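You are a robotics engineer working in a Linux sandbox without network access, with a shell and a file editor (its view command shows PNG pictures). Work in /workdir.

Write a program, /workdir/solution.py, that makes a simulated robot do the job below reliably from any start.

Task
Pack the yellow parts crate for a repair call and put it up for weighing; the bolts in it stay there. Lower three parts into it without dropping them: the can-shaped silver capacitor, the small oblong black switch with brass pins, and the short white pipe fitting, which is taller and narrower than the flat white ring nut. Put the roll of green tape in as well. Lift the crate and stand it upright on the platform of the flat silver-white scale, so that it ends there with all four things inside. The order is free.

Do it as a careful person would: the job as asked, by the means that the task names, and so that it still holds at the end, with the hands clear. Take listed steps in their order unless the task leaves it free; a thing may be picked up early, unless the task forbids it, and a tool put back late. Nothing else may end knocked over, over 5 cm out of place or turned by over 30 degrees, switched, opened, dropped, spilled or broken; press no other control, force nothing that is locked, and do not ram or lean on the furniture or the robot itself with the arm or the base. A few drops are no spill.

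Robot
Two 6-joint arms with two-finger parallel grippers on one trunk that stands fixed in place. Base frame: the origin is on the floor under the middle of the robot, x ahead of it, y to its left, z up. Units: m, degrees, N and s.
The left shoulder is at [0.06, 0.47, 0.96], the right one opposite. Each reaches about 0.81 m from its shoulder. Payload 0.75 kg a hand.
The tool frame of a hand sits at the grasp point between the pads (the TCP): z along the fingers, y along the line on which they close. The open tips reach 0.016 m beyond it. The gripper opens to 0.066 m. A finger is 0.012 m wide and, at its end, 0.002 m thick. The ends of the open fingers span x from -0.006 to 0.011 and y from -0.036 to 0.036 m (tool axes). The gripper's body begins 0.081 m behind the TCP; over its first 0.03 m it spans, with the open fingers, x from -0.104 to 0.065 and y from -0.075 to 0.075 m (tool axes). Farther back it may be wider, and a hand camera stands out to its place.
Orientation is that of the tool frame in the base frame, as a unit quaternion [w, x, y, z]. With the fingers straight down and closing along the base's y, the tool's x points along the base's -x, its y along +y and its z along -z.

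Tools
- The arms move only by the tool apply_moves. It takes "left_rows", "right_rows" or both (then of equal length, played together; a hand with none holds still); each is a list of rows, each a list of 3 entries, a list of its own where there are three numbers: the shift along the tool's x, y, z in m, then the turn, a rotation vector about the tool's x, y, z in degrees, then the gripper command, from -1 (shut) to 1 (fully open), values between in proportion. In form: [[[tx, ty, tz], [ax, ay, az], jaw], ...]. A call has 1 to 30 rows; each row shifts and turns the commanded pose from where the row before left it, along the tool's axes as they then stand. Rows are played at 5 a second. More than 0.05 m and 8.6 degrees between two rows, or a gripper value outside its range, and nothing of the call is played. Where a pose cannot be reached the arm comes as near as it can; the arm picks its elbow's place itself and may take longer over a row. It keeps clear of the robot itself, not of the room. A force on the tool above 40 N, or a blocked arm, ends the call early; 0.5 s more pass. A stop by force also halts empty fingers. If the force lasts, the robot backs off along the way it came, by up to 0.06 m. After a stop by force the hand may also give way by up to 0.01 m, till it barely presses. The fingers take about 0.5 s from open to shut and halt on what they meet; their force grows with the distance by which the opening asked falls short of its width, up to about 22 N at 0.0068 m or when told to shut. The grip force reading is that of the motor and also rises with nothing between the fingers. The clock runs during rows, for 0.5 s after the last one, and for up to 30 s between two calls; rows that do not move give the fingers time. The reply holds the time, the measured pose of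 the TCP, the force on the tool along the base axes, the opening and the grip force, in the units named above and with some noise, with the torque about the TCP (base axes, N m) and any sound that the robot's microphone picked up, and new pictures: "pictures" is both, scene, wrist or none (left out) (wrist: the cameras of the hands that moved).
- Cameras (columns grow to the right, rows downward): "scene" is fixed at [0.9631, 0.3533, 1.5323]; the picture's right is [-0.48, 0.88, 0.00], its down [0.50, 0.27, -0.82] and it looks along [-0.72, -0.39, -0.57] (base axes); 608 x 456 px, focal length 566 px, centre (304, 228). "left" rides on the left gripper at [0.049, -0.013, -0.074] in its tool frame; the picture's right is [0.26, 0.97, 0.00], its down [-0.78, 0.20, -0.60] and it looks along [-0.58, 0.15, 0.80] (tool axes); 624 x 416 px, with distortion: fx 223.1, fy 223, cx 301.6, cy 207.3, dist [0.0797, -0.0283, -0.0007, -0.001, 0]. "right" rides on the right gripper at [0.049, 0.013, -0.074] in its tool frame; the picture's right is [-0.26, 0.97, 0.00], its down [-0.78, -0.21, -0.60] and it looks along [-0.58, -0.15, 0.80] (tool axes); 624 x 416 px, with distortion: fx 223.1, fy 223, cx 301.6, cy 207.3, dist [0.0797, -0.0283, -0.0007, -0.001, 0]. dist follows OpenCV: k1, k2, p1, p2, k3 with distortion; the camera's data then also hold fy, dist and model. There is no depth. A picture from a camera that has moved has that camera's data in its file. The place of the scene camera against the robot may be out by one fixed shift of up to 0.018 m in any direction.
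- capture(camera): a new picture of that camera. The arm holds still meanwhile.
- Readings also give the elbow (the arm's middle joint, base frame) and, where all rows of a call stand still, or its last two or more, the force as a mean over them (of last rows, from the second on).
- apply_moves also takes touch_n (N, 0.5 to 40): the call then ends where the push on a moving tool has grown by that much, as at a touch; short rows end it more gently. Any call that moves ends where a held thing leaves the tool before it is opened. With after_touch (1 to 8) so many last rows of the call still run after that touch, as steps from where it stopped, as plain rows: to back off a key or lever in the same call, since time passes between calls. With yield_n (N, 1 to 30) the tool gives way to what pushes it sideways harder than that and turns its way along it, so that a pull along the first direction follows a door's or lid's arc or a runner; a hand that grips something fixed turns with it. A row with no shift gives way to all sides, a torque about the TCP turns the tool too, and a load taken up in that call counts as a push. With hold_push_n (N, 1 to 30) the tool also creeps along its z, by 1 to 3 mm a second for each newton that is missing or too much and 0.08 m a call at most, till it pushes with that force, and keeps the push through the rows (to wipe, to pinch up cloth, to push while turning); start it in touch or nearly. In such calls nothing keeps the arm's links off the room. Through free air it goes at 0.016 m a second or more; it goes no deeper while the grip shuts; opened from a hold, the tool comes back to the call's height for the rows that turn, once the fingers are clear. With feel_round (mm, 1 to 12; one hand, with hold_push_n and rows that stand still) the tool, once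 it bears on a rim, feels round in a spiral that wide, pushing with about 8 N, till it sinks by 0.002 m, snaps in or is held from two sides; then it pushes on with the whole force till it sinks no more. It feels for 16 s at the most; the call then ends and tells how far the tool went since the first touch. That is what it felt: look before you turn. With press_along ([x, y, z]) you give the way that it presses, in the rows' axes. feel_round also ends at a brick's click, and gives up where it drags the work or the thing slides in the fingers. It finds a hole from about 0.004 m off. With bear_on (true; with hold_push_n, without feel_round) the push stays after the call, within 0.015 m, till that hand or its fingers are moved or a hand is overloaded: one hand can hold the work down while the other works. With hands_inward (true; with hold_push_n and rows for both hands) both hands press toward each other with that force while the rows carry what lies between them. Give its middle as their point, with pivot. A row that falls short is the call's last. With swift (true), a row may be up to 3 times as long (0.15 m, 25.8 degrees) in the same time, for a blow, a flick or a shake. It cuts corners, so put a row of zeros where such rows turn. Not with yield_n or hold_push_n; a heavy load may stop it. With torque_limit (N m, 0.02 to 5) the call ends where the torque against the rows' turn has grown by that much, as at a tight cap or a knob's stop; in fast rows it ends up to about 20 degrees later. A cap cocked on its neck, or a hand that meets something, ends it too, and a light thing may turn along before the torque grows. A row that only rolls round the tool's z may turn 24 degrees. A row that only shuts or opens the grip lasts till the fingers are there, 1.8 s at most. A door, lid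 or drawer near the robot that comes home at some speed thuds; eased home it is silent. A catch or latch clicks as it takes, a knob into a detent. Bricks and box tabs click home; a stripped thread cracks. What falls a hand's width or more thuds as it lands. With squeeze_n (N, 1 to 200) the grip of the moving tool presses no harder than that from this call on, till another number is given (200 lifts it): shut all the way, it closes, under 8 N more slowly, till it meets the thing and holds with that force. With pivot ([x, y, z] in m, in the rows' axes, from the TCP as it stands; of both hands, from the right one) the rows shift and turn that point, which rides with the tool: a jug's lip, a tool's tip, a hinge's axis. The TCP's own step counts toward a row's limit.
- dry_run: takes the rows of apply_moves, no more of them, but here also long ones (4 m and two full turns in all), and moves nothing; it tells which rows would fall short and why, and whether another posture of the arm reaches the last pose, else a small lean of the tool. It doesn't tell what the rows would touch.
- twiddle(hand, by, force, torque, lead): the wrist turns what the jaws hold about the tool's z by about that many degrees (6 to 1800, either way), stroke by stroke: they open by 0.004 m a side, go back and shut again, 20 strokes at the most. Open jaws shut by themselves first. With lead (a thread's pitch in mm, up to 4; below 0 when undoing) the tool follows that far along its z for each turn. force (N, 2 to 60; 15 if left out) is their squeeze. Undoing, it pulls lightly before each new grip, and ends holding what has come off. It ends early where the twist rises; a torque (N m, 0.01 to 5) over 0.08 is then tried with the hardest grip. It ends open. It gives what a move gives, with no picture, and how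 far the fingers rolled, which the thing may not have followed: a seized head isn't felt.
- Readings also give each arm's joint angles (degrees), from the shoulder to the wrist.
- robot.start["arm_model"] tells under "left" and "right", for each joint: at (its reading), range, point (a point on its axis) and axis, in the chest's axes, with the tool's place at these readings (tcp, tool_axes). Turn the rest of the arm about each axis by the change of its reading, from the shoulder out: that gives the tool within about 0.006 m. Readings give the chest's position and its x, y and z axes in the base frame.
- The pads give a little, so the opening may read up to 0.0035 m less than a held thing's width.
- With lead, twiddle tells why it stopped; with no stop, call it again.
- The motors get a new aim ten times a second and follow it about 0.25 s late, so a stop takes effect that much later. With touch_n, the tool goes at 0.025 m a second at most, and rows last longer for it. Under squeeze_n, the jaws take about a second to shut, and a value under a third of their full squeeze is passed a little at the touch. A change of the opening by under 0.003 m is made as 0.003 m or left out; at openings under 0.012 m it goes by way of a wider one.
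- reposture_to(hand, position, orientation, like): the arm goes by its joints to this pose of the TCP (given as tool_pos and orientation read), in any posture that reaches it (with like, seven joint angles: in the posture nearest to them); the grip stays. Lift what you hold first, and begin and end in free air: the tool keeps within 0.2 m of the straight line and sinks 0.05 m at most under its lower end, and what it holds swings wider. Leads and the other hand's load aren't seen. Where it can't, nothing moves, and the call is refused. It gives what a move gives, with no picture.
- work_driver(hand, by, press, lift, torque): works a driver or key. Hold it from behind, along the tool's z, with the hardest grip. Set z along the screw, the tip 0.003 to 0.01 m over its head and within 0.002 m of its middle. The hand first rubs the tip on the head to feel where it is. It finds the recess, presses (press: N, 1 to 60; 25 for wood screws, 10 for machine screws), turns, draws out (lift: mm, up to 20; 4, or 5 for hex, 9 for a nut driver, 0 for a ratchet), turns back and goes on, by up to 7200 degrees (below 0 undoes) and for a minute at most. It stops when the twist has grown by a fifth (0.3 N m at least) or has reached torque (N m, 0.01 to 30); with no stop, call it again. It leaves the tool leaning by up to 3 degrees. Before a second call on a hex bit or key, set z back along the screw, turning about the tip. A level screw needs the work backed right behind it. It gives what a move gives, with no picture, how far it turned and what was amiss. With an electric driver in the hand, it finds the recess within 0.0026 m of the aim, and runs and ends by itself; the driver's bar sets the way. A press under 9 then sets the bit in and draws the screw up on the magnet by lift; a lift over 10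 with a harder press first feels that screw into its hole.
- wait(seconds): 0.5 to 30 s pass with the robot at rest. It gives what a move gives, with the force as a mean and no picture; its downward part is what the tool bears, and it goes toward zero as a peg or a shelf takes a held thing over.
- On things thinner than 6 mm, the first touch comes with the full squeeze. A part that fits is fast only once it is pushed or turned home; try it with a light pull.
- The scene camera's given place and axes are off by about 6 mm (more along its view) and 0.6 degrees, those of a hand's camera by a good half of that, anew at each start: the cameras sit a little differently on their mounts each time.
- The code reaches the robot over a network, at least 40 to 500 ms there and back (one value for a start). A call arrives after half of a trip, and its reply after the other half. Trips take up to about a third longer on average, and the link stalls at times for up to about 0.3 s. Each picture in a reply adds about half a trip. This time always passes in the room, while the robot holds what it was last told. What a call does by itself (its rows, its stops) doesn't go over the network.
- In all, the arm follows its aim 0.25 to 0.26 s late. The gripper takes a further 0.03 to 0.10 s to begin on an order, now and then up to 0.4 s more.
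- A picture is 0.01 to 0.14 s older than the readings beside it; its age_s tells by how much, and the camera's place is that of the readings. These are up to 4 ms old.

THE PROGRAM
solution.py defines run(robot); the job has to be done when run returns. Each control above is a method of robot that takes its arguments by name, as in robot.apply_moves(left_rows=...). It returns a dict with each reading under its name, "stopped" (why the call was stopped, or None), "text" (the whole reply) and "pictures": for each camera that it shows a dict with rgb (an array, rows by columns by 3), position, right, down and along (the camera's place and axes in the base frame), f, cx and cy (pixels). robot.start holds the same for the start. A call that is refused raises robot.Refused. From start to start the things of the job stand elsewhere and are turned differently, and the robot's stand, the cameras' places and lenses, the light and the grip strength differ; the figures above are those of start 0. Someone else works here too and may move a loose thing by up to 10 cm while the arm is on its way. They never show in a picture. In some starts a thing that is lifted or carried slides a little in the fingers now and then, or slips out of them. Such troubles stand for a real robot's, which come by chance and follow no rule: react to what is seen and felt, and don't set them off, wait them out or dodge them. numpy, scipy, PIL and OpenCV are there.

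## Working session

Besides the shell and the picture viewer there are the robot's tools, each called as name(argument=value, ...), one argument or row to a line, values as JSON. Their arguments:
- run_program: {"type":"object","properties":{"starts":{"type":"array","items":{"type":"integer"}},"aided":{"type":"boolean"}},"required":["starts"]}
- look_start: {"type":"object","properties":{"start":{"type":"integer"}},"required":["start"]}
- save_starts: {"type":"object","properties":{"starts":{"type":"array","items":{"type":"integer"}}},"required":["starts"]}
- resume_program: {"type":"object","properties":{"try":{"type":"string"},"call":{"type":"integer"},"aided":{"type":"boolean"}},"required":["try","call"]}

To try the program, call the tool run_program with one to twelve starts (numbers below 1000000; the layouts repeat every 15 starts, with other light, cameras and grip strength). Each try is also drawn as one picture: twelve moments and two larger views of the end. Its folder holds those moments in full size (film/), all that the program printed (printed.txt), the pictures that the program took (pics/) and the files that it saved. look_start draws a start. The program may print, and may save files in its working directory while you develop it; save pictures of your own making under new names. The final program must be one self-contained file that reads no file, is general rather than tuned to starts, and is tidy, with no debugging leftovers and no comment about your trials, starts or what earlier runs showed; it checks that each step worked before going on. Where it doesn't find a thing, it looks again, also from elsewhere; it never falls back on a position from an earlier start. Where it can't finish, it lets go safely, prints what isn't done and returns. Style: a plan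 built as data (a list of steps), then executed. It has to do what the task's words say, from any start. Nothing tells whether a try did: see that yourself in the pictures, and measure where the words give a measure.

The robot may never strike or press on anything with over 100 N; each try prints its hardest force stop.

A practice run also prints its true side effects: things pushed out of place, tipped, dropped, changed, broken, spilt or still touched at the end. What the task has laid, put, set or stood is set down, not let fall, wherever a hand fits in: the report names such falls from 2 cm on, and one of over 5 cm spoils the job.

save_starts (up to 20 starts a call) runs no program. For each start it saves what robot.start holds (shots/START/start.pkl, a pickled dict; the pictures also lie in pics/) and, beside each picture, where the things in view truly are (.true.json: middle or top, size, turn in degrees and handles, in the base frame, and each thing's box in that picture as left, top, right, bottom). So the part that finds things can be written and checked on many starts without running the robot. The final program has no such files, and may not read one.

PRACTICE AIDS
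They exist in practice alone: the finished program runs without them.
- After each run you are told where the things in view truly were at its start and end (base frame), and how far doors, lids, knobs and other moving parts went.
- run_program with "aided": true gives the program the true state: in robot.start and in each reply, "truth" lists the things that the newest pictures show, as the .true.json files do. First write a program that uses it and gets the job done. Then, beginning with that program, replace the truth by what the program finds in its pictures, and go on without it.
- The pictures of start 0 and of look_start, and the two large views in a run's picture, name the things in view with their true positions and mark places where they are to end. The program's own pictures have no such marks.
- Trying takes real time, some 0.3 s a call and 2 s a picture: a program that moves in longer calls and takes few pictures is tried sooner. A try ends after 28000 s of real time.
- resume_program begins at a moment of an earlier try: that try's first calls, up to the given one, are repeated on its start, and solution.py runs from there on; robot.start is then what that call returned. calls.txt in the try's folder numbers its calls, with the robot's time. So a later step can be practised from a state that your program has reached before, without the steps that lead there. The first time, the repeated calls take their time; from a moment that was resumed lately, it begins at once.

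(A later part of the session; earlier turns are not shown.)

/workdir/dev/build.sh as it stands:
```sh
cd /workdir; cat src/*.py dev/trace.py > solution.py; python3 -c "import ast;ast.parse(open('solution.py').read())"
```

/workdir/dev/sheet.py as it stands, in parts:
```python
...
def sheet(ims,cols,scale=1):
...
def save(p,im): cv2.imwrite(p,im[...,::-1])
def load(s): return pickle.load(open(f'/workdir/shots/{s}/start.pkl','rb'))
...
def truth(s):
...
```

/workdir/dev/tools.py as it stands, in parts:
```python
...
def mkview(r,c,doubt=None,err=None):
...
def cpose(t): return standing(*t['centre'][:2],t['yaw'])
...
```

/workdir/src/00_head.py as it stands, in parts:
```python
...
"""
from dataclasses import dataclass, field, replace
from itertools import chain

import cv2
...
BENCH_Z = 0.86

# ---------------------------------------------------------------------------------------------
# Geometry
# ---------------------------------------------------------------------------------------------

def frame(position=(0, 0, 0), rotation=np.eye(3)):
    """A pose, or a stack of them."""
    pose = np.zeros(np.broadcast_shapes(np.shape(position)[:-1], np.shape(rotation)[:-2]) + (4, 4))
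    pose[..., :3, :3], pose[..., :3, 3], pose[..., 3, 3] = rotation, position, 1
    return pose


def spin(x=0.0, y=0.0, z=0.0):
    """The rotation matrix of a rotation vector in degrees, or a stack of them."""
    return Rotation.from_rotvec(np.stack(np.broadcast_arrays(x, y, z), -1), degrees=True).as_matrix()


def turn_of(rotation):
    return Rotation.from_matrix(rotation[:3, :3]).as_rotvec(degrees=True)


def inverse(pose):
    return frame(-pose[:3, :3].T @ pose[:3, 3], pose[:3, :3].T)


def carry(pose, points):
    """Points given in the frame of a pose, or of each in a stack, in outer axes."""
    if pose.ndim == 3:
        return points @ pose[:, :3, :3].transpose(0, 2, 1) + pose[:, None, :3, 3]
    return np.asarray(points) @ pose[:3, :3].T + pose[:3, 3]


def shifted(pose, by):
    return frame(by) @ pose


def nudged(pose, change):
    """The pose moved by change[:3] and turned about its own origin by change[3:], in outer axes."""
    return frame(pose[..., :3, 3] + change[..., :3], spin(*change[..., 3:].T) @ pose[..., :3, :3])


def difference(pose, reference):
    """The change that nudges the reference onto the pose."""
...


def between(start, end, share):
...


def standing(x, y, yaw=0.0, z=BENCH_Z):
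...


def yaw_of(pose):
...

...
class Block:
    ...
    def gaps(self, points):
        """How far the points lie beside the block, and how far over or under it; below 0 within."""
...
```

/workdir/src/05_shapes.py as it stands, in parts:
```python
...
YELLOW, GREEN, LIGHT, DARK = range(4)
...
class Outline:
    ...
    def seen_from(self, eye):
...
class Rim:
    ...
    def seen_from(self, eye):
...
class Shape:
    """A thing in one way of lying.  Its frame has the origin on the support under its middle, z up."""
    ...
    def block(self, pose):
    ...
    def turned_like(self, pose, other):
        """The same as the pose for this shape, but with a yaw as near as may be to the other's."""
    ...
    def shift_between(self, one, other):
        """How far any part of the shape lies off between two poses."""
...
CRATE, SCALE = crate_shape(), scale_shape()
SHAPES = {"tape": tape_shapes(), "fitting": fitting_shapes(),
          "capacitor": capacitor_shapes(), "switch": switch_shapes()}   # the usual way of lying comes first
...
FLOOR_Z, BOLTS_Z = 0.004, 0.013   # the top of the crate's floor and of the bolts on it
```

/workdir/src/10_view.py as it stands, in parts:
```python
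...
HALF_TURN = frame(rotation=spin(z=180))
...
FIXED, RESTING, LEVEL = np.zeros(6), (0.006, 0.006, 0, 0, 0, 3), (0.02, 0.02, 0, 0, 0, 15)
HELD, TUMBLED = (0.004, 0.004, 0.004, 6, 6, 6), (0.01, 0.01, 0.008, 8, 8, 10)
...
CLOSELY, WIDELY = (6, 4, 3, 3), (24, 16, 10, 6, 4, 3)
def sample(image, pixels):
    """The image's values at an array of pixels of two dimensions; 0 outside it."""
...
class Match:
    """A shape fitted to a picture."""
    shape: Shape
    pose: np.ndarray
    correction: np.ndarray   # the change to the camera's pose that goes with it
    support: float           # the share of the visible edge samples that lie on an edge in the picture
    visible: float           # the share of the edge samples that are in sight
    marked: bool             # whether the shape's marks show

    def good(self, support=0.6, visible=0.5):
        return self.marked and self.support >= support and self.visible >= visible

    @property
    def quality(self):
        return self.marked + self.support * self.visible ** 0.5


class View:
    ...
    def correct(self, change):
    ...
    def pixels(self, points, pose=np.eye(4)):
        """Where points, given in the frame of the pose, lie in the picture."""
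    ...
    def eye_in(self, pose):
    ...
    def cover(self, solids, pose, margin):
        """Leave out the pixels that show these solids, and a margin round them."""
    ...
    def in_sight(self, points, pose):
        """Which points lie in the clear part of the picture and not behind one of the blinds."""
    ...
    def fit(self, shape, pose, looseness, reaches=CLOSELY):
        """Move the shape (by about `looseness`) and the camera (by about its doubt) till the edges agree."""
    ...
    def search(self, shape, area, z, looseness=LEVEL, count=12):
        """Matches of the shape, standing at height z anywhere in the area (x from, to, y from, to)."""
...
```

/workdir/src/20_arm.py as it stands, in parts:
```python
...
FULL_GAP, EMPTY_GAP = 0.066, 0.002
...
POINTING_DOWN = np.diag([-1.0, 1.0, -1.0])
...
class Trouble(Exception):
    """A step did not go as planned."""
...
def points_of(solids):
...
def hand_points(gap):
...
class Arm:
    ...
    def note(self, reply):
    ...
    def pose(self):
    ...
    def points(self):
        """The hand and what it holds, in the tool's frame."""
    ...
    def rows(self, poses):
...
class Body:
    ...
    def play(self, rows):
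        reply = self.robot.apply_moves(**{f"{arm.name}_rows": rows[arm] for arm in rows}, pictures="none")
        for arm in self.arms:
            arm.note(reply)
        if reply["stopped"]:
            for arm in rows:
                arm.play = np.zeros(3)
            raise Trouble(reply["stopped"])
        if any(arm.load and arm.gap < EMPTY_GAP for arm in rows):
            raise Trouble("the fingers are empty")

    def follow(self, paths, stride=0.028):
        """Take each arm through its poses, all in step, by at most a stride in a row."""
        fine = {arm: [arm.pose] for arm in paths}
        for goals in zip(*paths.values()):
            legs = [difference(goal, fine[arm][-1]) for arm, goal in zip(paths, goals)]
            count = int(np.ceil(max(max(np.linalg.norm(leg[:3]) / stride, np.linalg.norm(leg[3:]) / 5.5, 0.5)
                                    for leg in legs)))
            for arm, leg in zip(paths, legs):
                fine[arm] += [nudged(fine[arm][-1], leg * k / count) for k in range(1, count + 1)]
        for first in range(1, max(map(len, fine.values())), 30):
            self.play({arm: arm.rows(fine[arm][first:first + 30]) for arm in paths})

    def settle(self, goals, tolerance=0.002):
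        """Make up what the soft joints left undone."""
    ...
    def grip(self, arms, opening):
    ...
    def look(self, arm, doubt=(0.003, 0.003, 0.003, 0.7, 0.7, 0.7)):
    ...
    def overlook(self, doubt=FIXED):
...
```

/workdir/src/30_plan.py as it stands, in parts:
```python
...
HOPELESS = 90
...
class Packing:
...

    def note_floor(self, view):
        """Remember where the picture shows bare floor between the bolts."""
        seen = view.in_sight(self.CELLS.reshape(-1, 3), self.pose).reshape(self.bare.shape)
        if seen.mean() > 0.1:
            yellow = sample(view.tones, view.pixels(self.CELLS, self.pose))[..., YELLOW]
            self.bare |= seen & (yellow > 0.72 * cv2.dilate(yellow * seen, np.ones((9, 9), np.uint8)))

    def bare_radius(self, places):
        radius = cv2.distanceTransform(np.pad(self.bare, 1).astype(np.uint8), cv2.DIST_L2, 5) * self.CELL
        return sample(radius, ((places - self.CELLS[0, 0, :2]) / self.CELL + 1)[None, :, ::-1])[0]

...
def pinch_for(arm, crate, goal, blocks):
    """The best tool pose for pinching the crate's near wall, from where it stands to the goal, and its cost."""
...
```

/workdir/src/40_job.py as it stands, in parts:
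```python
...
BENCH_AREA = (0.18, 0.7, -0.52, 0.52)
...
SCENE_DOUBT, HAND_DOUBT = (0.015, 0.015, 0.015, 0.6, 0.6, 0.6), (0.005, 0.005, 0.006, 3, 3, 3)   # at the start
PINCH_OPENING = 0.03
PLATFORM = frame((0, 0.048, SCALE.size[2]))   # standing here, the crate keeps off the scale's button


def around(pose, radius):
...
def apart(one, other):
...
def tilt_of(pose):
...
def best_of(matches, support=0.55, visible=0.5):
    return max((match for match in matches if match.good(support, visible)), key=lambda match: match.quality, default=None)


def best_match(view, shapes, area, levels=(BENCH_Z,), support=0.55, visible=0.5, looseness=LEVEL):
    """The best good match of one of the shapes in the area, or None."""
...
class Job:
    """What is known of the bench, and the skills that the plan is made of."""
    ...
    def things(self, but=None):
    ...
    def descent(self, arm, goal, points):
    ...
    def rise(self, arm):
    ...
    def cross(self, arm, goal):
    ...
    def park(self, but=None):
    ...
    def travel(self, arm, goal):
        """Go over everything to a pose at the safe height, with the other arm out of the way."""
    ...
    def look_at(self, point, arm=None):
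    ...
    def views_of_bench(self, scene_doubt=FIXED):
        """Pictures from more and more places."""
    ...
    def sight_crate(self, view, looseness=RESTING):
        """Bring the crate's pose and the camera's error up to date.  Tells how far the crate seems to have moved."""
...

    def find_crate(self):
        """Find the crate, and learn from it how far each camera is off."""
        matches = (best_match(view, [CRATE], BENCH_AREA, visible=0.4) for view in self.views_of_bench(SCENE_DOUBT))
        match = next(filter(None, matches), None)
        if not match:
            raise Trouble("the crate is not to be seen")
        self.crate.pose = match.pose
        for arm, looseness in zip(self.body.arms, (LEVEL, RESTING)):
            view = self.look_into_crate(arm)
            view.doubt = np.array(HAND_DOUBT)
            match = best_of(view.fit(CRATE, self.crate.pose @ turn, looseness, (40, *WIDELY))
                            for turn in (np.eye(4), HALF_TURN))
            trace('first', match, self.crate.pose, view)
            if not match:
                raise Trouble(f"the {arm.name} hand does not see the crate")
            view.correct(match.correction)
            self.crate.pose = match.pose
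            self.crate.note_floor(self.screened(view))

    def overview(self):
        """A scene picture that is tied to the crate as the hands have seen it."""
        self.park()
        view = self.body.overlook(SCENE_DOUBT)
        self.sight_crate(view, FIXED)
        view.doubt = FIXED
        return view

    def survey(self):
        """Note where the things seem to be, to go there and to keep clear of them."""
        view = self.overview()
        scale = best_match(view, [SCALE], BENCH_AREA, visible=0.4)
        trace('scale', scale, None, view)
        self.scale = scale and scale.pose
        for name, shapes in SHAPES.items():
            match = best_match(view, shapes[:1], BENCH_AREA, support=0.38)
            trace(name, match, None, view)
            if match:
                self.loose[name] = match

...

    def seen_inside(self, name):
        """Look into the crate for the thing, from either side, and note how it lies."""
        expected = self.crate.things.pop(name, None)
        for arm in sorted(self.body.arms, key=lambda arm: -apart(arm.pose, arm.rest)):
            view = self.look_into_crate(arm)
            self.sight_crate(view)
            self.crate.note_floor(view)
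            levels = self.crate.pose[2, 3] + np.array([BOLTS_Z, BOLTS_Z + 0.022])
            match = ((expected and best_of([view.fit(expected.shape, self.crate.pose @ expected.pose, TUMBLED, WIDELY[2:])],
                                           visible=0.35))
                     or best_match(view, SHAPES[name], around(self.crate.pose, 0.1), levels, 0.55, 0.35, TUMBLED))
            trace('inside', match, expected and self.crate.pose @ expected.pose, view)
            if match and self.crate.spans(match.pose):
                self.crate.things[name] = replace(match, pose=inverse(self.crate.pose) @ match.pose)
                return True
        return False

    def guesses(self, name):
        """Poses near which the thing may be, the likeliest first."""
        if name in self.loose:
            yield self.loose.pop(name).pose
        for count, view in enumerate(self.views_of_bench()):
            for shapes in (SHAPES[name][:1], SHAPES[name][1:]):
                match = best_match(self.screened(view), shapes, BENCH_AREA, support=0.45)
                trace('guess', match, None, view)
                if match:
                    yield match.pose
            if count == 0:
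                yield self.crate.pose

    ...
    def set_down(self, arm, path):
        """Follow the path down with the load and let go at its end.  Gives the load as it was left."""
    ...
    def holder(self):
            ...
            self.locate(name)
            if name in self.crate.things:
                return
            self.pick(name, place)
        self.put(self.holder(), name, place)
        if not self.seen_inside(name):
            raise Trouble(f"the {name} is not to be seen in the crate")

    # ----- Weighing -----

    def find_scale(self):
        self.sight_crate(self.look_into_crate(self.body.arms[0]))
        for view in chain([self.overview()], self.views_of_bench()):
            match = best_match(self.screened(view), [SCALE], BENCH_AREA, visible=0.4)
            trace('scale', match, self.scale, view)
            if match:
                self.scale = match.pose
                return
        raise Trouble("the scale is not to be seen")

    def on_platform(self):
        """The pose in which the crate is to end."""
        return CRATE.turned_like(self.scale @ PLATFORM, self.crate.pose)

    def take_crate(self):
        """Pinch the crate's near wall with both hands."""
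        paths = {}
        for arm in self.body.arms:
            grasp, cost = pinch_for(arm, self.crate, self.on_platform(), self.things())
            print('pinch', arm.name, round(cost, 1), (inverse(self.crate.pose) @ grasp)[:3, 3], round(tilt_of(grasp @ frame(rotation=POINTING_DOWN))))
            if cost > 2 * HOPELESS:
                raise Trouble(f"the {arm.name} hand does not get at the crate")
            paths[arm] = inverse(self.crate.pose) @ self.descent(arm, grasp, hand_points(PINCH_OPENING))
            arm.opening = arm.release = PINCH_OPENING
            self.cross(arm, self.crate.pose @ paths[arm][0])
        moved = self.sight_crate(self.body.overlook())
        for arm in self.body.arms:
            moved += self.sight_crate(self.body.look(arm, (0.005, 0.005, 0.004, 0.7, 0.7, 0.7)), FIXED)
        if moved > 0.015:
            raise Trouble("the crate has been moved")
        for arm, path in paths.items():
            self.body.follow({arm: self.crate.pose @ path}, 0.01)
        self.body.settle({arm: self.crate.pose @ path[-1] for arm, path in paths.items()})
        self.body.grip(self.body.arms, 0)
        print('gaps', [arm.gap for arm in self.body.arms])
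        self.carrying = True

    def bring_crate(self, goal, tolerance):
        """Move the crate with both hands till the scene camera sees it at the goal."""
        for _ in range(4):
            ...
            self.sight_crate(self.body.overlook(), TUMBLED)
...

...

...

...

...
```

View /workdir/dev/a.png

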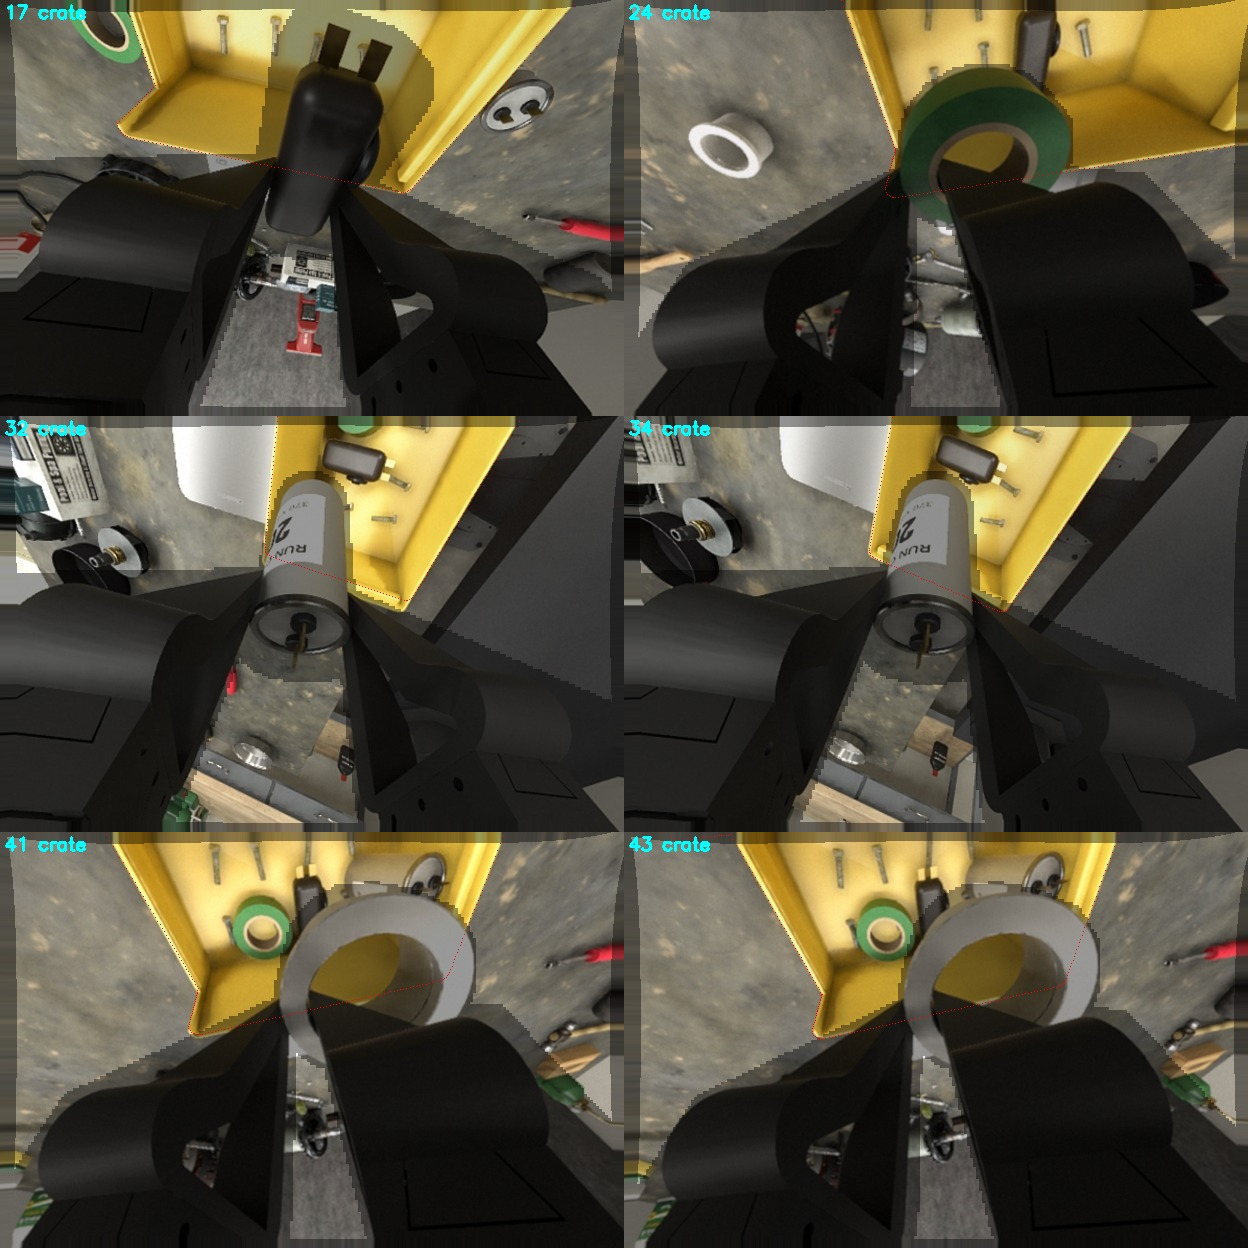

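```bash
cd /workdir && cat dev/tools.py dev/env.py && cat dev/t13.py | head -50
```

```text
from env import *
import time
TRUE={'tape':'insulating tape','fitting':'union tailpiece','capacitor':'run capacitor','switch':'pressure switch','crate':'parts bin','scale':'kitchen scale'}
def mkview(r,c,doubt=None,err=None):
    p=r['pictures'][c]; err=np.zeros(6) if err is None else err
    if c=='scene': return View(p,p['position'],err,doubt or [.0]*6)
    T=toolpose(r,c); v=View(p,T[:3,3],err,doubt or [.003]*3+[1]*3); v.cover(fingers(r[c+'_finger_gap']),nudged(T,err),5); return v
def cpose(t): return standing(*t['centre'][:2],t['yaw'])
def apparent(v,m): return frame(v.pivot)@inverse(nudged(frame(v.pivot),m.correction))@m.pose
def overlay(v,m,sc=3,size=None,text=''):
    P=apparent(v,m); im=cv2.resize((v.rgb*(0.7+0.3*v.clear[...,None])).clip(0,255).astype(np.uint8),None,fx=sc,fy=sc,interpolation=cv2.INTER_CUBIC)
    pts=m.shape.seen_from(v.eye_in(P))[0]; U=(v.pixels(pts,P)+.5)*sc-.5
    for u in U: cv2.circle(im,tuple(u.clip(-1e4,1e4).round().astype(int)),1,(255,0,0),-1 if sc>2 else 0)
    if size:
        c=((U.min(0)+U.max(0))/2).clip(0,im.shape[1::-1]).astype(int); im=crop(im,[*c,*c],size).copy()
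    cv2.putText(im,f'{text} {m.support:.2f} {m.visible:.2f} {int(m.marked)}',(2,14),0,0.5,(0,255,255),1)
    return im
import sys; sys.path.insert(0,'/workdir/dev')
from sheet import *
for _f in sorted(glob.glob('/workdir/src/*.py')): exec(compile(open(_f).read(),_f,'exec'))
np.set_printoptions(precision=4,suppress=True,linewidth=200)
def toolpose(st,c): return frame(st[c+'_tool_pos'],Rotation.from_quat(np.roll(st[c+'_orientation'],-1)).as_matrix())
from tools import *
E=[]
for s in range(60):
    st=load(s); tr=truth(s); v=mkview(st,'scene',[.015]*3+[.6]*3); C=cpose(tr['parts bin'])
    c=v.fit(CRATE,C,np.zeros(6),(25,*FROM_NEAR)); v.correct(c.correction); v.doubt=np.zeros(6)
    ms=[(v.fit(sh,cpose(tr[TRUE[n]]),(.01,.01,.0,0,0,2),(8,5,3,3)),cpose(tr[TRUE[n]])) for n,sh in (('scale',SCALE),('tape',SHAPES['tape'][0]),('capacitor',SHAPES['capacitor'][0]))]
    E.append(np.concatenate([1000*(m.pose-P)[:2,3] for m,P in ms]+[[ms[0][0].marked, v.marks_show(SCALE,ms[0][0].pose@frame(rotation=spin(z=180)))]]))
print(np.mean(E,0),np.std(E,0),np.abs(E).max(0))
for run in ('006_start7','006_start9'):
    for t,r in pickle.load(open(f'../runs/{run}/log.pkl','rb')):
        for c in r['pictures']:
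            if t!='crate': continue
            tr=[x for x in r['truth'] if x['name']=='parts bin'][0]; v=mkview(r,c,[.01]*3+[3]*3)
            m=v.fit(CRATE,cpose(tr),np.zeros(6),(30,*FROM_NEAR)); P=apparent(v,m)
            pts,tg,nr,_,_=v.measure(CRATE,P,3); d=np.sum((tg-v.pixels(pts,P))*nr,1)
            print(c,round(m.support,2),round(m.visible,2),(m.correction*[1e3,1e3,1e3,1,1,1]).round(1),d.mean().round(2),d.std().round(2))
```

```bash
cd /workdir/dev && export OPENBLAS_NUM_THREADS=1 && cat > t14.py <<'E'
from tools import *
ims=[]
for s in range(60):
    st=load(s); tr=truth(s); v=mkview(st,'scene',[.015]*3+[.6]*3); C=cpose(tr['parts bin'])
    c=v.fit(CRATE,C,np.zeros(6),(25,*WIDELY[1:])); v.correct(c.correction); v.doubt=np.zeros(6)
    S=cpose(tr['kitchen scale'])
    m=v.fit(SCALE,S,(.01,.01,.0,0,0,2),(8,5,3,3)); f=v.fit(SCALE,m.pose@HALF_TURN,LEVEL)
    def con(P):
        mk=SCALE.marks[0]; h,l=(sample(v.tones,v.pixels(p,P)[None])[0,:,DARK] for p in (mk.high,mk.low)); return np.median(h)-np.median(l)
    t=time.time(); ms=v.search(SCALE,BENCH_AREA,BENCH_Z); ms.sort(key=lambda m:-m.support*m.visible**.5)
    b=ms[0]; others=[x for x in ms if apart(x.pose,m.pose)>.02]
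    print(s,f'{m.support:.2f} {f.support:.2f} vis {m.visible:.2f} con {con(m.pose):.2f} {con(f.pose):.2f} | best {b.support:.2f} {1000*apart(b.pose,m.pose):.1f} {yaw_of(b.pose):.0f} false {others[0].support:.2f}/{others[0].visible:.2f} t {time.time()-t:.1f}', (1000*(m.pose-S)[:2,3]).round(1))
    if s<24:
        u=v.pixels(np.array([[.055,-.086,.02]]),m.pose)[0].astype(int); ims.append(cv2.resize(v.rgb[u[1]-20:u[1]+20,u[0]-20:u[0]+20].clip(0,255).astype(np.uint8),None,fx=4,fy=4,interpolation=cv2.INTER_NEAREST))
save('a.png',sheet(ims,8,1))
E
python3 t14.py
```

```text
0 0.89 0.89 vis 0.89 con 0.01 0.08 | best 0.88 0.0 -0 false 0.68/1.00 t 4.4 [ 1.5 -0.1]
1 0.91 0.85 vis 1.00 con 0.94 0.02 | best 0.91 0.0 1 false 0.64/1.00 t 4.3 [ 2.6 -0.6]
2 0.99 0.93 vis 1.00 con 2.14 0.01 | best 0.99 0.0 -0 false 0.54/1.00 t 4.2 [ 1.6 -1.6]
3 0.99 0.92 vis 1.00 con 1.95 0.01 | best 0.99 0.0 -0 false 0.59/1.00 t 4.3 [ 1.9 -0.4]
4 1.00 0.93 vis 1.00 con 2.05 -0.00 | best 1.00 0.0 -0 false 0.60/1.00 t 4.5 [ 2.1 -1.1]
5 1.00 0.93 vis 1.00 con 2.10 -0.01 | best 1.00 0.0 0 false 0.53/1.00 t 4.4 [-2.9  2.3]
6 0.96 0.90 vis 1.00 con 1.36 -0.03 | best 0.96 0.0 -0 false 0.71/1.00 t 4.5 [ 2.5 -2.3]
7 0.99 0.92 vis 1.00 con 0.45 -0.04 | best 0.99 0.0 0 false 0.52/1.00 t 4.5 [ 1.6 -0.5]
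8 0.78 0.71 vis 1.00 con 1.05 -0.00 | best 0.78 0.0 0 false 0.62/1.00 t 4.7 [2.4 1.2]
9 0.96 0.90 vis 1.00 con 1.40 0.00 | best 0.96 0.0 -0 false 0.54/1.00 t 4.6 [ 1.5 -1.4]
10 0.64 0.59 vis 1.00 con 0.70 -0.01 | best 0.71 155.7 2 false 0.71/1.00 t 4.7 [-0.3  2.9]
11 0.99 0.93 vis 1.00 con 1.02 -0.03 | best 0.99 0.0 0 false 0.56/1.00 t 4.6 [ 1.2 -1.4]
12 0.99 0.93 vis 1.00 con 1.40 -0.00 | best 0.99 0.0 0 false 0.61/1.00 t 4.4 [ 2.1 -1. ]
13 0.97 0.91 vis 0.99 con 0.92 0.04 | best 0.97 0.0 -0 false 0.49/1.00 t 4.2 [1.8 0. ]
14 0.97 0.89 vis 0.81 con 1.20 -0.05 | best 0.97 0.0 -0 false 0.62/1.00 t 4.2 [ 1.5 -0.4]
15 0.98 0.93 vis 1.00 con 1.80 -0.05 | best 0.98 0.0 -0 false 0.65/1.00 t 4.3 [ 3.4 -1.6]
16 1.00 0.93 vis 1.00 con 1.59 0.00 | best 1.00 0.0 0 false 0.48/1.00 t 4.7 [0.1 2.3]
17 0.99 0.92 vis 1.00 con 2.38 -0.04 | best 0.99 0.0 -0 false 0.73/1.00 t 4.6 [2.3 0.3]
18 0.99 0.93 vis 1.00 con 1.25 -0.01 | best 0.99 0.0 -0 false 0.64/1.00 t 4.5 [ 2.1 -1.7]
19 0.99 0.93 vis 1.00 con 2.35 0.03 | best 0.99 0.0 0 false 0.67/1.00 t 4.6 [1.2 0.5]
20 0.97 0.91 vis 1.00 con 2.07 -0.01 | best 0.97 0.0 -0 false 0.47/1.00 t 4.6 [ 3.2 -0.1]
21 0.93 0.87 vis 1.00 con 1.28 0.00 | best 0.93 0.0 -1 false 0.44/1.00 t 4.5 [2.2 0.3]
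22 0.94 0.88 vis 1.00 con 1.79 -0.03 | best 0.94 0.0 0 false 0.67/1.00 t 4.4 [2.  0.7]
23 1.00 0.93 vis 1.00 con 2.02 0.02 | best 1.00 0.0 -0 false 0.63/1.00 t 4.5 [-0.1  1. ]
24 0.99 0.93 vis 1.00 con 1.65 0.02 | best 0.99 0.0 -0 false 0.66/1.00 t 4.3 [-0.5 -2.7]
25 0.99 0.92 vis 1.00 con 2.39 -0.00 | best 0.99 0.0 0 false 0.64/1.00 t 4.2 [ 2.2 -0.6]
26 0.93 0.86 vis 1.00 con 2.20 -0.00 | best 0.93 0.0 -0 false 0.57/1.00 t 4.2 [ 1.6 -0.6]
27 1.00 0.93 vis 1.00 con 1.79 0.03 | best 1.00 0.0 -0 false 0.61/1.00 t 4.3 [ 1.3 -0.4]
28 0.98 0.93 vis 1.00 con 0.21 0.01 | best 0.98 0.0 1 false 0.68/1.00 t 4.2 [-0.1 -0.2]
29 0.99 0.92 vis 1.00 con 1.38 0.00 | best 0.98 0.0 -0 false 0.59/1.00 t 4.3 [ 0.6 -2.4]
30 0.96 0.90 vis 1.00 con 1.21 0.10 | best 0.96 0.0 0 false 0.58/1.00 t 4.4 [1.7 1.1]
31 1.00 0.93 vis 1.00 con 1.00 -0.13 | best 1.00 0.0 0 false 0.60/1.00 t 4.5 [ 1.4 -0.4]
32 0.99 0.93 vis 1.00 con 1.47 0.01 | best 0.99 0.0 -0 false 0.69/1.00 t 4.5 [0.8 1.4]
33 0.96 0.90 vis 1.00 con 1.16 0.25 | best 0.96 0.0 -0 false 0.44/1.00 t 4.5 [1.9 1.5]
34 0.99 0.93 vis 1.00 con 2.06 -0.00 | best 0.99 0.0 -0 false 0.48/1.00 t 4.5 [0.9 1.7]
35 0.96 0.89 vis 1.00 con 1.24 0.04 | best 0.96 0.0 -0 false 0.44/1.00 t 4.5 [2.4 0.3]
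36 0.90 0.83 vis 1.00 con 2.13 0.04 | best 0.90 0.0 -0 false 0.45/1.00 t 4.8 [2.3 0. ]
37 0.94 0.87 vis 1.00 con 1.84 -0.01 | best 0.94 0.0 0 false 0.43/1.00 t 4.7 [1.3 0.9]
38 0.99 0.92 vis 1.00 con 1.15 0.01 | best 0.99 0.0 -0 false 0.57/1.00 t 4.6 [1.  1.8]
39 0.96 0.90 vis 1.00 con 1.80 -0.06 | best 0.96 0.0 -0 false 0.49/1.00 t 4.7 [ 1.7 -0.5]
40 0.98 0.92 vis 1.00 con 2.17 0.04 | best 0.98 0.0 0 false 0.52/1.00 t 4.5 [2. 1.]
41 0.98 0.91 vis 1.00 con 1.13 0.04 | best 0.98 0.0 0 false 0.44/1.00 t 4.4 [ 1.8 -2.3]
42 0.98 0.92 vis 1.00 con 1.17 0.19 | best 0.98 0.0 0 false 0.71/1.00 t 4.4 [1.9 0.9]
43 0.85 0.79 vis 1.00 con 1.67 -0.01 | best 0.85 0.0 -0 false 0.68/1.00 t 4.4 [ 1.7 -2.3]
44 0.97 0.92 vis 1.00 con 1.00 0.01 | best 0.97 0.0 0 false 0.54/1.00 t 4.2 [2. 0.]
45 0.99 0.92 vis 0.91 con 1.41 0.07 | best 0.99 0.0 0 false 0.60/1.00 t 4.2 [1.7 0.9]
46 0.99 0.93 vis 1.00 con 0.81 -0.14 | best 0.99 0.0 -0 false 0.62/1.00 t 4.6 [ 1.3 -1.1]
47 1.00 0.93 vis 1.00 con 0.72 -0.07 | best 1.00 0.0 -0 false 0.61/1.00 t 5.0 [ 1.4 -1.4]
48 1.00 0.93 vis 1.00 con 1.09 0.00 | best 1.00 0.0 -0 false 0.45/1.00 t 5.1 [1.8 1.6]
49 0.98 0.92 vis 1.00 con 1.47 0.40 | best 0.98 0.0 -0 false 0.66/1.00 t 5.0 [1.1 0.6]
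50 1.00 0.93 vis 1.00 con 1.20 -0.02 | best 1.00 0.0 0 false 0.71/1.00 t 4.8 [-0.1 -1.3]
51 0.85 0.78 vis 1.00 con 1.95 0.02 | best 0.85 0.0 -0 false 0.68/1.00 t 4.6 [2.5 0.5]
52 0.94 0.87 vis 1.00 con 1.43 0.02 | best 0.94 0.0 0 false 0.68/1.00 t 4.6 [1.8 1.3]
53 0.97 0.92 vis 1.00 con 1.52 0.08 | best 0.97 0.0 -0 false 0.60/1.00 t 4.7 [ 1.  -0.3]
54 0.97 0.90 vis 1.00 con 1.30 0.07 | best 0.97 0.0 0 false 0.59/1.00 t 4.7 [ 1.  -2.5]
55 1.00 0.93 vis 1.00 con 2.00 0.03 | best 1.00 0.0 0 false 0.68/1.00 t 5.0 [2.4 0.5]
56 0.99 0.93 vis 1.00 con 1.80 -0.02 | best 0.99 0.0 0 false 0.59/1.00 t 5.0 [ 0.7 -2.9]
57 1.00 0.93 vis 1.00 con 1.60 -0.01 | best 1.00 0.0 -0 false 0.63/1.00 t 4.7 [-0.1  1.1]
58 1.00 0.93 vis 1.00 con 0.70 0.10 | best 1.00 0.0 0 false 0.57/1.00 t 4.3 [ 1.2 -0.7]
59 1.00 0.93 vis 1.00 con 1.41 -0.06 | best 1.00 0.0 -0 false 0.66/1.00 t 4.8 [ 1.5 -1.1]
```

```bash
cd /workdir && cp -r src src_009 && python3 - <<'E'
import re
def sub(f,a,b,n=1):
    s=open(f).read(); assert s.count(a)>=1,(f,a); assert n==0 or s.count(a)==n,(f,a,s.count(a)); open(f,'w').write(s.replace(a,b))
def cut(f,a,b,new):
    s=open(f).read(); i=s.index(a); j=s.index(b,i) if b else len(s); open(f,'w').write(s[:i]+new+s[j:])
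P='src/30_plan.py'
cut(P,'    def note_floor(self, view):','    def bare_radius','''    def colours(self, view, height):
        """Which cells, so far over the floor, are in sight, and how much less yellow each is than the floor."""
        cells = self.CELLS + [0, 0, height]
        seen = view.in_sight(cells.reshape(-1, 3), self.pose).reshape(self.bare.shape)
        red, _, blue = cv2.split(sample(view.rgb, view.pixels(cells, self.pose)))
        pale = np.maximum(blue, 0) / np.maximum(red, 10)
        return seen, pale

    def note_floor(self, view):
        """Remember where the picture shows bare floor between the bolts."""
        seen = view.in_sight(self.CELLS.reshape(-1, 3), self.pose).reshape(self.bare.shape)
        if seen.mean() > 0.1:
            yellow = sample(view.tones, view.pixels(self.CELLS, self.pose))[..., YELLOW]
            self.bare |= seen & (yellow > 0.72 * cv2.dilate(yellow * seen, np.ones((9, 9), np.uint8)))

    def newcomer(self, view):
        """A box round whatever shows inside that is neither yellow, nor a bolt, nor a known thing; or None."""
        for thing in self.things.values():
            view.cover([thing.shape.hull], self.pose @ thing.pose, 4)
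        seen, pale = self.colours(view, 0.02)
        if seen.mean() < 0.1:
            return None
        foreign = seen & (pale > np.quantile(pale[seen], 0.3) + 0.15)
        foreign = cv2.morphologyEx(foreign.astype(np.uint8), cv2.MORPH_OPEN, np.ones((5, 5), np.uint8)) > 0
        if foreign.sum() * self.CELL ** 2 < 0.0005:
            return None
        middle, (length, width), yaw = cv2.minAreaRect(self.CELLS[foreign][:, :2].astype(np.float32))
        return Match(Shape((length / 2, width / 2, 0.04), 0.002, []), self.pose @ standing(*middle, yaw, BOLTS_Z))

''')
V='src/10_view.py'
sub(V,'''    correction: np.ndarray   # the change to the camera's pose that goes with it
    support: float           # the share of the visible edge samples that lie on an edge in the picture
    visible: float           # the share of the edge samples that are in sight
    marked: bool             # whether the shape's marks show
''','''    correction: tuple = (0,) * 6   # the change to the camera's pose that goes with it
    support: float = 0.0           # the share of the visible edge samples that lie on an edge in the picture
    visible: float = 0.0           # the share of the edge samples that are in sight
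    marked: bool = False           # whether the shape's marks show
''')
A='src/20_arm.py'
sub(A,'''        reply = self.robot.apply_moves(**{f"{arm.name}_rows": rows[arm] for arm in rows}, pictures="none")
        for arm in self.arms:
''','''        try:
            reply = self.robot.apply_moves(**{f"{arm.name}_rows": rows[arm] for arm in rows}, pictures="none")
        except self.robot.Refused as refusal:
            raise Trouble(str(refusal)) from refusal
        for arm in self.arms:
''')
sub(A,'''    def follow(self, paths''','''    def pause(self):
        reply = self.robot.wait(seconds=1)
        for arm in self.arms:
            arm.note(reply)

    def follow(self, paths''')
J='src/40_job.py'
cut(J,'    def find_crate(self):','        for arm, looseness in zip','''    def find_large(self, shape, views):
        """The pose of the crate or the scale.  The views are gone through till one leaves no doubt."""
        best = None
        for view in views:
            best = best_of([best, best_match(view, [shape], BENCH_AREA, visible=0.4)], visible=0.4)
            trace('large', best, None, view)
            if best and best.support > 0.8:
                break
        if not best:
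            raise Trouble("it is not to be seen")
        return best.pose

    def find_crate(self):
        """Find the crate, and learn from it how far each camera is off."""
        self.crate.pose = self.find_large(CRATE, self.views_of_bench(SCENE_DOUBT))
''')
sub(J,'''    return max((match for match in matches if match.good(support, visible)), key=lambda match: match.quality, default=None)''',
'''    good = [match for match in matches if match and match.good(support, visible)]
    return max(good, key=lambda match: match.quality, default=None)''')
cut(J,'    def overview(self):','        for name, shapes in SHAPES.items():','''    def overview(self):
        """A scene picture that is tied to the crate as the hands have seen it."""
        self.park()
        view = self.body.overlook(SCENE_DOUBT)
        self.sight_crate(view, FIXED)
        view.doubt = FIXED
        return view

    def find_scale(self):
        self.scale = self.find_large(SCALE, self.views_of_bench())

    def survey(self):
        """Note where the things seem to be, to go there and to keep clear of them."""
        view = self.overview()
''')
cut(J,'    def seen_inside(self, name):','    def guesses','''    def seen_inside(self, name):
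        """Look into the crate for the thing, from either side, and note how it lies."""
        expected = self.crate.things.pop(name, None)
        point = carry(expected.pose, (0, 0, expected.shape.size[2] / 2)) if expected else np.zeros(3)
        found = None
        for arm in sorted(self.body.arms, key=lambda arm: -apart(arm.pose, arm.rest)):
            view = self.look_at(carry(self.crate.pose, point), arm)
            self.sight_crate(view)
            self.crate.note_floor(view)
            match = expected and view.fit(expected.shape, self.crate.pose @ expected.pose, TUMBLED, WIDELY[2:])
            trace('inside', match, expected and self.crate.pose @ expected.pose, view, self.crate)
            found = best_of([match], visible=0.35) or self.crate.newcomer(view) or found
            if found and found.marked:
                break
        if found:
            self.crate.things[name] = replace(found, pose=inverse(self.crate.pose) @ found.pose)
            print('noted', name, found.marked, np.round(found.shape.size, 3), self.crate.things[name].pose[:3, 3].round(3))
        return bool(found)

''')
cut(J,'    # ----- Weighing -----',None,'''    # ----- Weighing -----

    def sight_scale(self, view):
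        """Bring the scale's pose up to date from a scene picture, in which the crate may hide a part of it."""
        view.blinds = [(CRATE.hull, self.crate.pose)]
        match = view.fit(SCALE, self.scale, RESTING, WIDELY[1:])
        if match.support < 0.55:
            found = view.search(SCALE, around(self.scale, 0.13), BENCH_Z)
            match = max(found + [match], key=lambda match: match.support * match.visible ** 0.5)
        trace('scale', match, self.scale, view)
        if match.support > 0.55 and match.visible > 0.3:
            self.scale = SCALE.turned_like(match.pose, self.scale)

    def on_platform(self):
        """The pose in which the crate is to end."""
        return CRATE.turned_like(self.scale @ PLATFORM, self.crate.pose)

    def take_crate(self):
        """Pinch the crate's near wall with both hands."""
        paths = {}
        for arm in self.body.arms:
            grasp, cost = pinch_for(arm, self.crate, self.on_platform(), self.things())
            print('pinch', arm.name, round(cost, 1), (inverse(self.crate.pose) @ grasp)[:3, 3], round(tilt_of(grasp @ frame(rotation=POINTING_DOWN))))
            if cost > 2 * HOPELESS:
                raise Trouble(f"the {arm.name} hand does not get at the crate")
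            paths[arm] = inverse(self.crate.pose) @ self.descent(arm, grasp, hand_points(PINCH_OPENING))
            arm.opening = arm.release = PINCH_OPENING
            self.cross(arm, self.crate.pose @ paths[arm][0])
        self.expect_crate()
        for arm in self.body.arms:
            self.sight_crate(self.body.look(arm, (0.005, 0.005, 0.004, 0.7, 0.7, 0.7)), FIXED)
        for arm, path in paths.items():
            self.body.follow({arm: self.crate.pose @ path}, 0.01)
        self.body.settle({arm: self.crate.pose @ path[-1] for arm, path in paths.items()})
        self.expect_crate()
        self.carrying = True
        self.body.grip(self.body.arms, 0)
        print('gaps', [arm.gap for arm in self.body.arms])
        self.expect_wall()

    def expect_crate(self):
        if self.sight_crate(self.body.overlook()) > 0.01:
            raise Trouble("the crate has been moved")

    def expect_wall(self):
        if not all(0.001 < arm.gap < 0.008 for arm in self.body.arms):
            raise Trouble("a hand does not have the crate's wall")

    def shift_crate(self, goal):
        """Move both hands as if the crate between them went to the goal."""
        start = self.crate.pose
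        holds = {arm: inverse(start) @ arm.pose for arm in self.body.arms}
        try:
            self.body.follow({arm: [between(start, goal, k / 4) @ hold for k in (1, 2, 3, 4)]
                              for arm, hold in holds.items()}, 0.008)
        finally:
            self.crate.pose = between(*(arm.pose @ inverse(hold) for arm, hold in holds.items()), 0.5)
        print('hands', [(difference(arm.pose, goal @ hold) * [1e3, 1e3, 1e3, 1, 1, 1]).round(1) for arm, hold in holds.items()], [arm.gap for arm in holds])

    def bring_crate(self, offset, tolerance):
        """Carry the crate till the scene camera sees it at this offset from its place on the platform."""
        for _ in range(4):
            self.shift_crate(shifted(self.on_platform(), offset))
            self.expect_wall()
            view = self.body.overlook()
            self.sight_crate(view, TUMBLED)
            self.sight_scale(view)
            goal = shifted(self.on_platform(), offset)
            print('crate off', (difference(self.crate.pose, goal) * [1e3, 1e3, 1e3, 1, 1, 1]).round(1))
            if tilt_of(self.crate.pose) > 20:
                break
            if CRATE.shift_between(self.crate.pose, goal) < tolerance:
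                return
        raise Trouble("the crate does not follow the hands")

    def upright_at(self, z):
        return standing(*self.crate.pose[:2, 3], yaw_of(self.crate.pose), z)

    def leave_crate(self):
        """Lower the crate onto what is under it and let go."""
        over_scale = SCALE.block(self.scale).gaps(carry(self.crate.pose, points_of([CRATE.hull])))[0].min() < 0
        try:
            self.shift_crate(self.upright_at(BENCH_Z + SCALE.size[2] * over_scale - 0.004))
        finally:
            self.carrying = False
            self.body.grip(self.body.arms, PINCH_OPENING)
        self.sight_crate(self.body.overlook(), TUMBLED)
        for arm in self.body.arms:
            self.rise(arm)

    def crate_in_place(self):
        """Look whether the crate stands upright on the platform, off the button."""
        self.park()
        view = self.body.overlook()
        self.sight_crate(view, TUMBLED)
        self.sight_scale(view)
        off = np.abs(difference(self.crate.pose, self.on_platform()))
        print('in place?', (off * [1e3, 1e3, 1e3, 1, 1, 1]).round(1))
        return np.all(off < (0.02, 0.009, 0.009, 4, 4, 6))

    def weigh(self):
        """Stand the crate on the scale's platform.  It comes in from the side that has no button."""
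        if self.crate_in_place():
            return
        self.take_crate()
        self.shift_crate(self.upright_at(self.on_platform()[2, 3] + HOVER))
        ahead = self.scale[:3, 0]
        self.bring_crate(ahead * (ahead @ difference(self.crate.pose, self.on_platform())[:3]) + (0, 0, HOVER), 0.012)
        self.bring_crate((0, 0, HOVER), 0.012)
        self.bring_crate((0, 0, 0.012), 0.006)
        self.leave_crate()
        if not self.crate_in_place():
            raise Trouble("the crate does not stand where it should")

    # ----- When something has gone wrong -----

    def recover(self):
        """Get the hands clear.  The crate is set down; a part that is still held stays in the hand."""
        self.body.pause()
        if self.carrying:
            self.leave_crate()
        for arm in self.body.arms:
            if arm.load and arm.gap < EMPTY_GAP:
                fallen = arm.pose @ arm.load.pose
                self.loose[self.taken[0]], arm.load = replace(arm.load, pose=standing(*fallen[:2, 3])), None
            if not arm.load and arm.opening == 0:
                self.body.grip([arm], arm.release)
            self.rise(arm)

    def put_back(self):
        """Set a part that is still held down where it was taken from."""
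        arm = self.holder()
        if arm:
            name, pose = self.taken
            path = self.descent(arm, pose @ inverse(arm.load.pose), arm.points())
            self.travel(arm, path[0])
            self.loose[name] = self.set_down(arm, path)
            self.rise(arm)
''')
sub(J,'PINCH_OPENING = 0.03\n','PINCH_OPENING = 0.03\nHOVER = 0.027   # the crate is carried this far over the platform\n')
open('src/90_run.py','w').write('''

# ---------------------------------------------------------------------------------------------
# The plan
# ---------------------------------------------------------------------------------------------

@dataclass(frozen=True)
class Step:
    words: str
    skill: object
    arguments: tuple = ()
    vital: bool = False   # without it, the later steps cannot be done


PACKING = [Step("put the switch into the crate", Job.pack, ("switch", (0.02, 0.02))),
           Step("put the tape into the crate", Job.pack, ("tape", (0.03, -0.04))),
           Step("put the capacitor into the crate", Job.pack, ("capacitor", (0.03, 0.085))),
           Step("put the fitting into the crate", Job.pack, ("fitting", (-0.03, -0.075)))]
PLAN = [Step("find the crate", Job.find_crate, vital=True),
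        Step("look over the bench", Job.survey),
        Step("find the scale", Job.find_scale, vital=True),
        *PACKING,
        *PACKING,   # a second round for what was out of sight or hemmed in at first
        Step("stand the crate on the scale", Job.weigh)]


def succeeds(job, words, action, attempts):
    """Try the action till it works, with the hands brought clear after each failure."""
    for _ in range(attempts):
        try:
            action()
            return True
        except Trouble as trouble:
            print(f"TROUBLE {words}: {trouble}")
        for _ in range(3):
            with suppress(Trouble):
                job.recover()
                break
    return False


def run(robot):
    job, done = Job(robot), set()
    for step in PLAN:
        if step in done:
            continue
        print('STEP', step.words)
        if succeeds(job, step.words, lambda: step.skill(job, *step.arguments), attempts=4):
            done.add(step)
        elif not succeeds(job, "put the part back", job.put_back, attempts=3) or step.vital:
            break
    left = [step.words for step in dict.fromkeys(PLAN) if step not in done]
    print("Not done: " + "; ".join(left) if left else "The packed crate stands on the scale.")
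''')
sub('src/00_head.py','from dataclasses import dataclass, field, replace\nfrom itertools import chain\n','from contextlib import suppress\nfrom dataclasses import dataclass, field, replace\n')
open('dev/trace.py','w').write('''

import builtins, pickle, zlib
_count = [0]
_log = open('log.txt', 'w')
def print(*a):
    builtins.print(*a, file=_log, flush=True)
    if str(a[0]).split()[0] in ('TROUBLE', 'Not', 'The', 'in'): builtins.print(*a)
def trace(tag, match, expected, view, crate=None):
    _count[0] += 1
    K = [1e3, 1e3, 1e3, 1, 1, 1]
    if match is None:
        print(f'{_count[0]:3d} {tag} none'); P = None
    else:
        d = difference(match.pose, expected) * K if expected is not None else np.zeros(0)
        print(f'{_count[0]:3d} {tag} {match.support:.2f}/{match.visible:.2f}/{int(match.marked)}', match.pose[:3, 3].round(3), round(yaw_of(match.pose)),
              'd', d.round().astype(int), 'c', (match.correction * K).round(1), 'e', (view.error * K).round(1))
        P = frame(view.pivot) @ inverse(nudged(frame(view.pivot), match.correction)) @ match.pose
    im = (view.rgb * (0.6 + 0.4 * view.clear[..., None])).clip(0, 255).astype(np.uint8)
    if P is not None:
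        for u in view.pixels(match.shape.seen_from(view.eye_in(P))[0], P).round().astype(int):
            if 0 <= u[0] < im.shape[1] and 0 <= u[1] < im.shape[0]: im[u[1], u[0]] = (255, 0, 0)
    cv2.putText(im, f'{_count[0]} {tag}', (4, 18), 0, 0.6, (0, 255, 255), 2)
    cv2.imwrite(f't{_count[0]:03d}.jpg', im[..., ::-1], [cv2.IMWRITE_JPEG_QUALITY, 90])
    pickle.dump(dict(tag=tag, png=cv2.imencode('.png', np.dstack([view.rgb.clip(0, 255), view.clear * 255]).astype(np.uint8))[1], pose=view.pose, pivot=view.pivot, f=view.f,
                     centre=view.centre, doubt=view.doubt, expected=expected, found=None if match is None else match.pose,
                     crate=crate and crate.pose, things=crate and {n: (t.shape.size, t.shape.radius, t.pose) for n, t in crate.things.items()}), open(f'v{_count[0]:03d}.pkl', 'wb'))
np.set_printoptions(precision=4, suppress=True, linewidth=200)
''')
E
sh dev/build.sh; df -h /workdir | tail -1
```

```text
/dev/vda        252G  1.8G   80G   3% /
```

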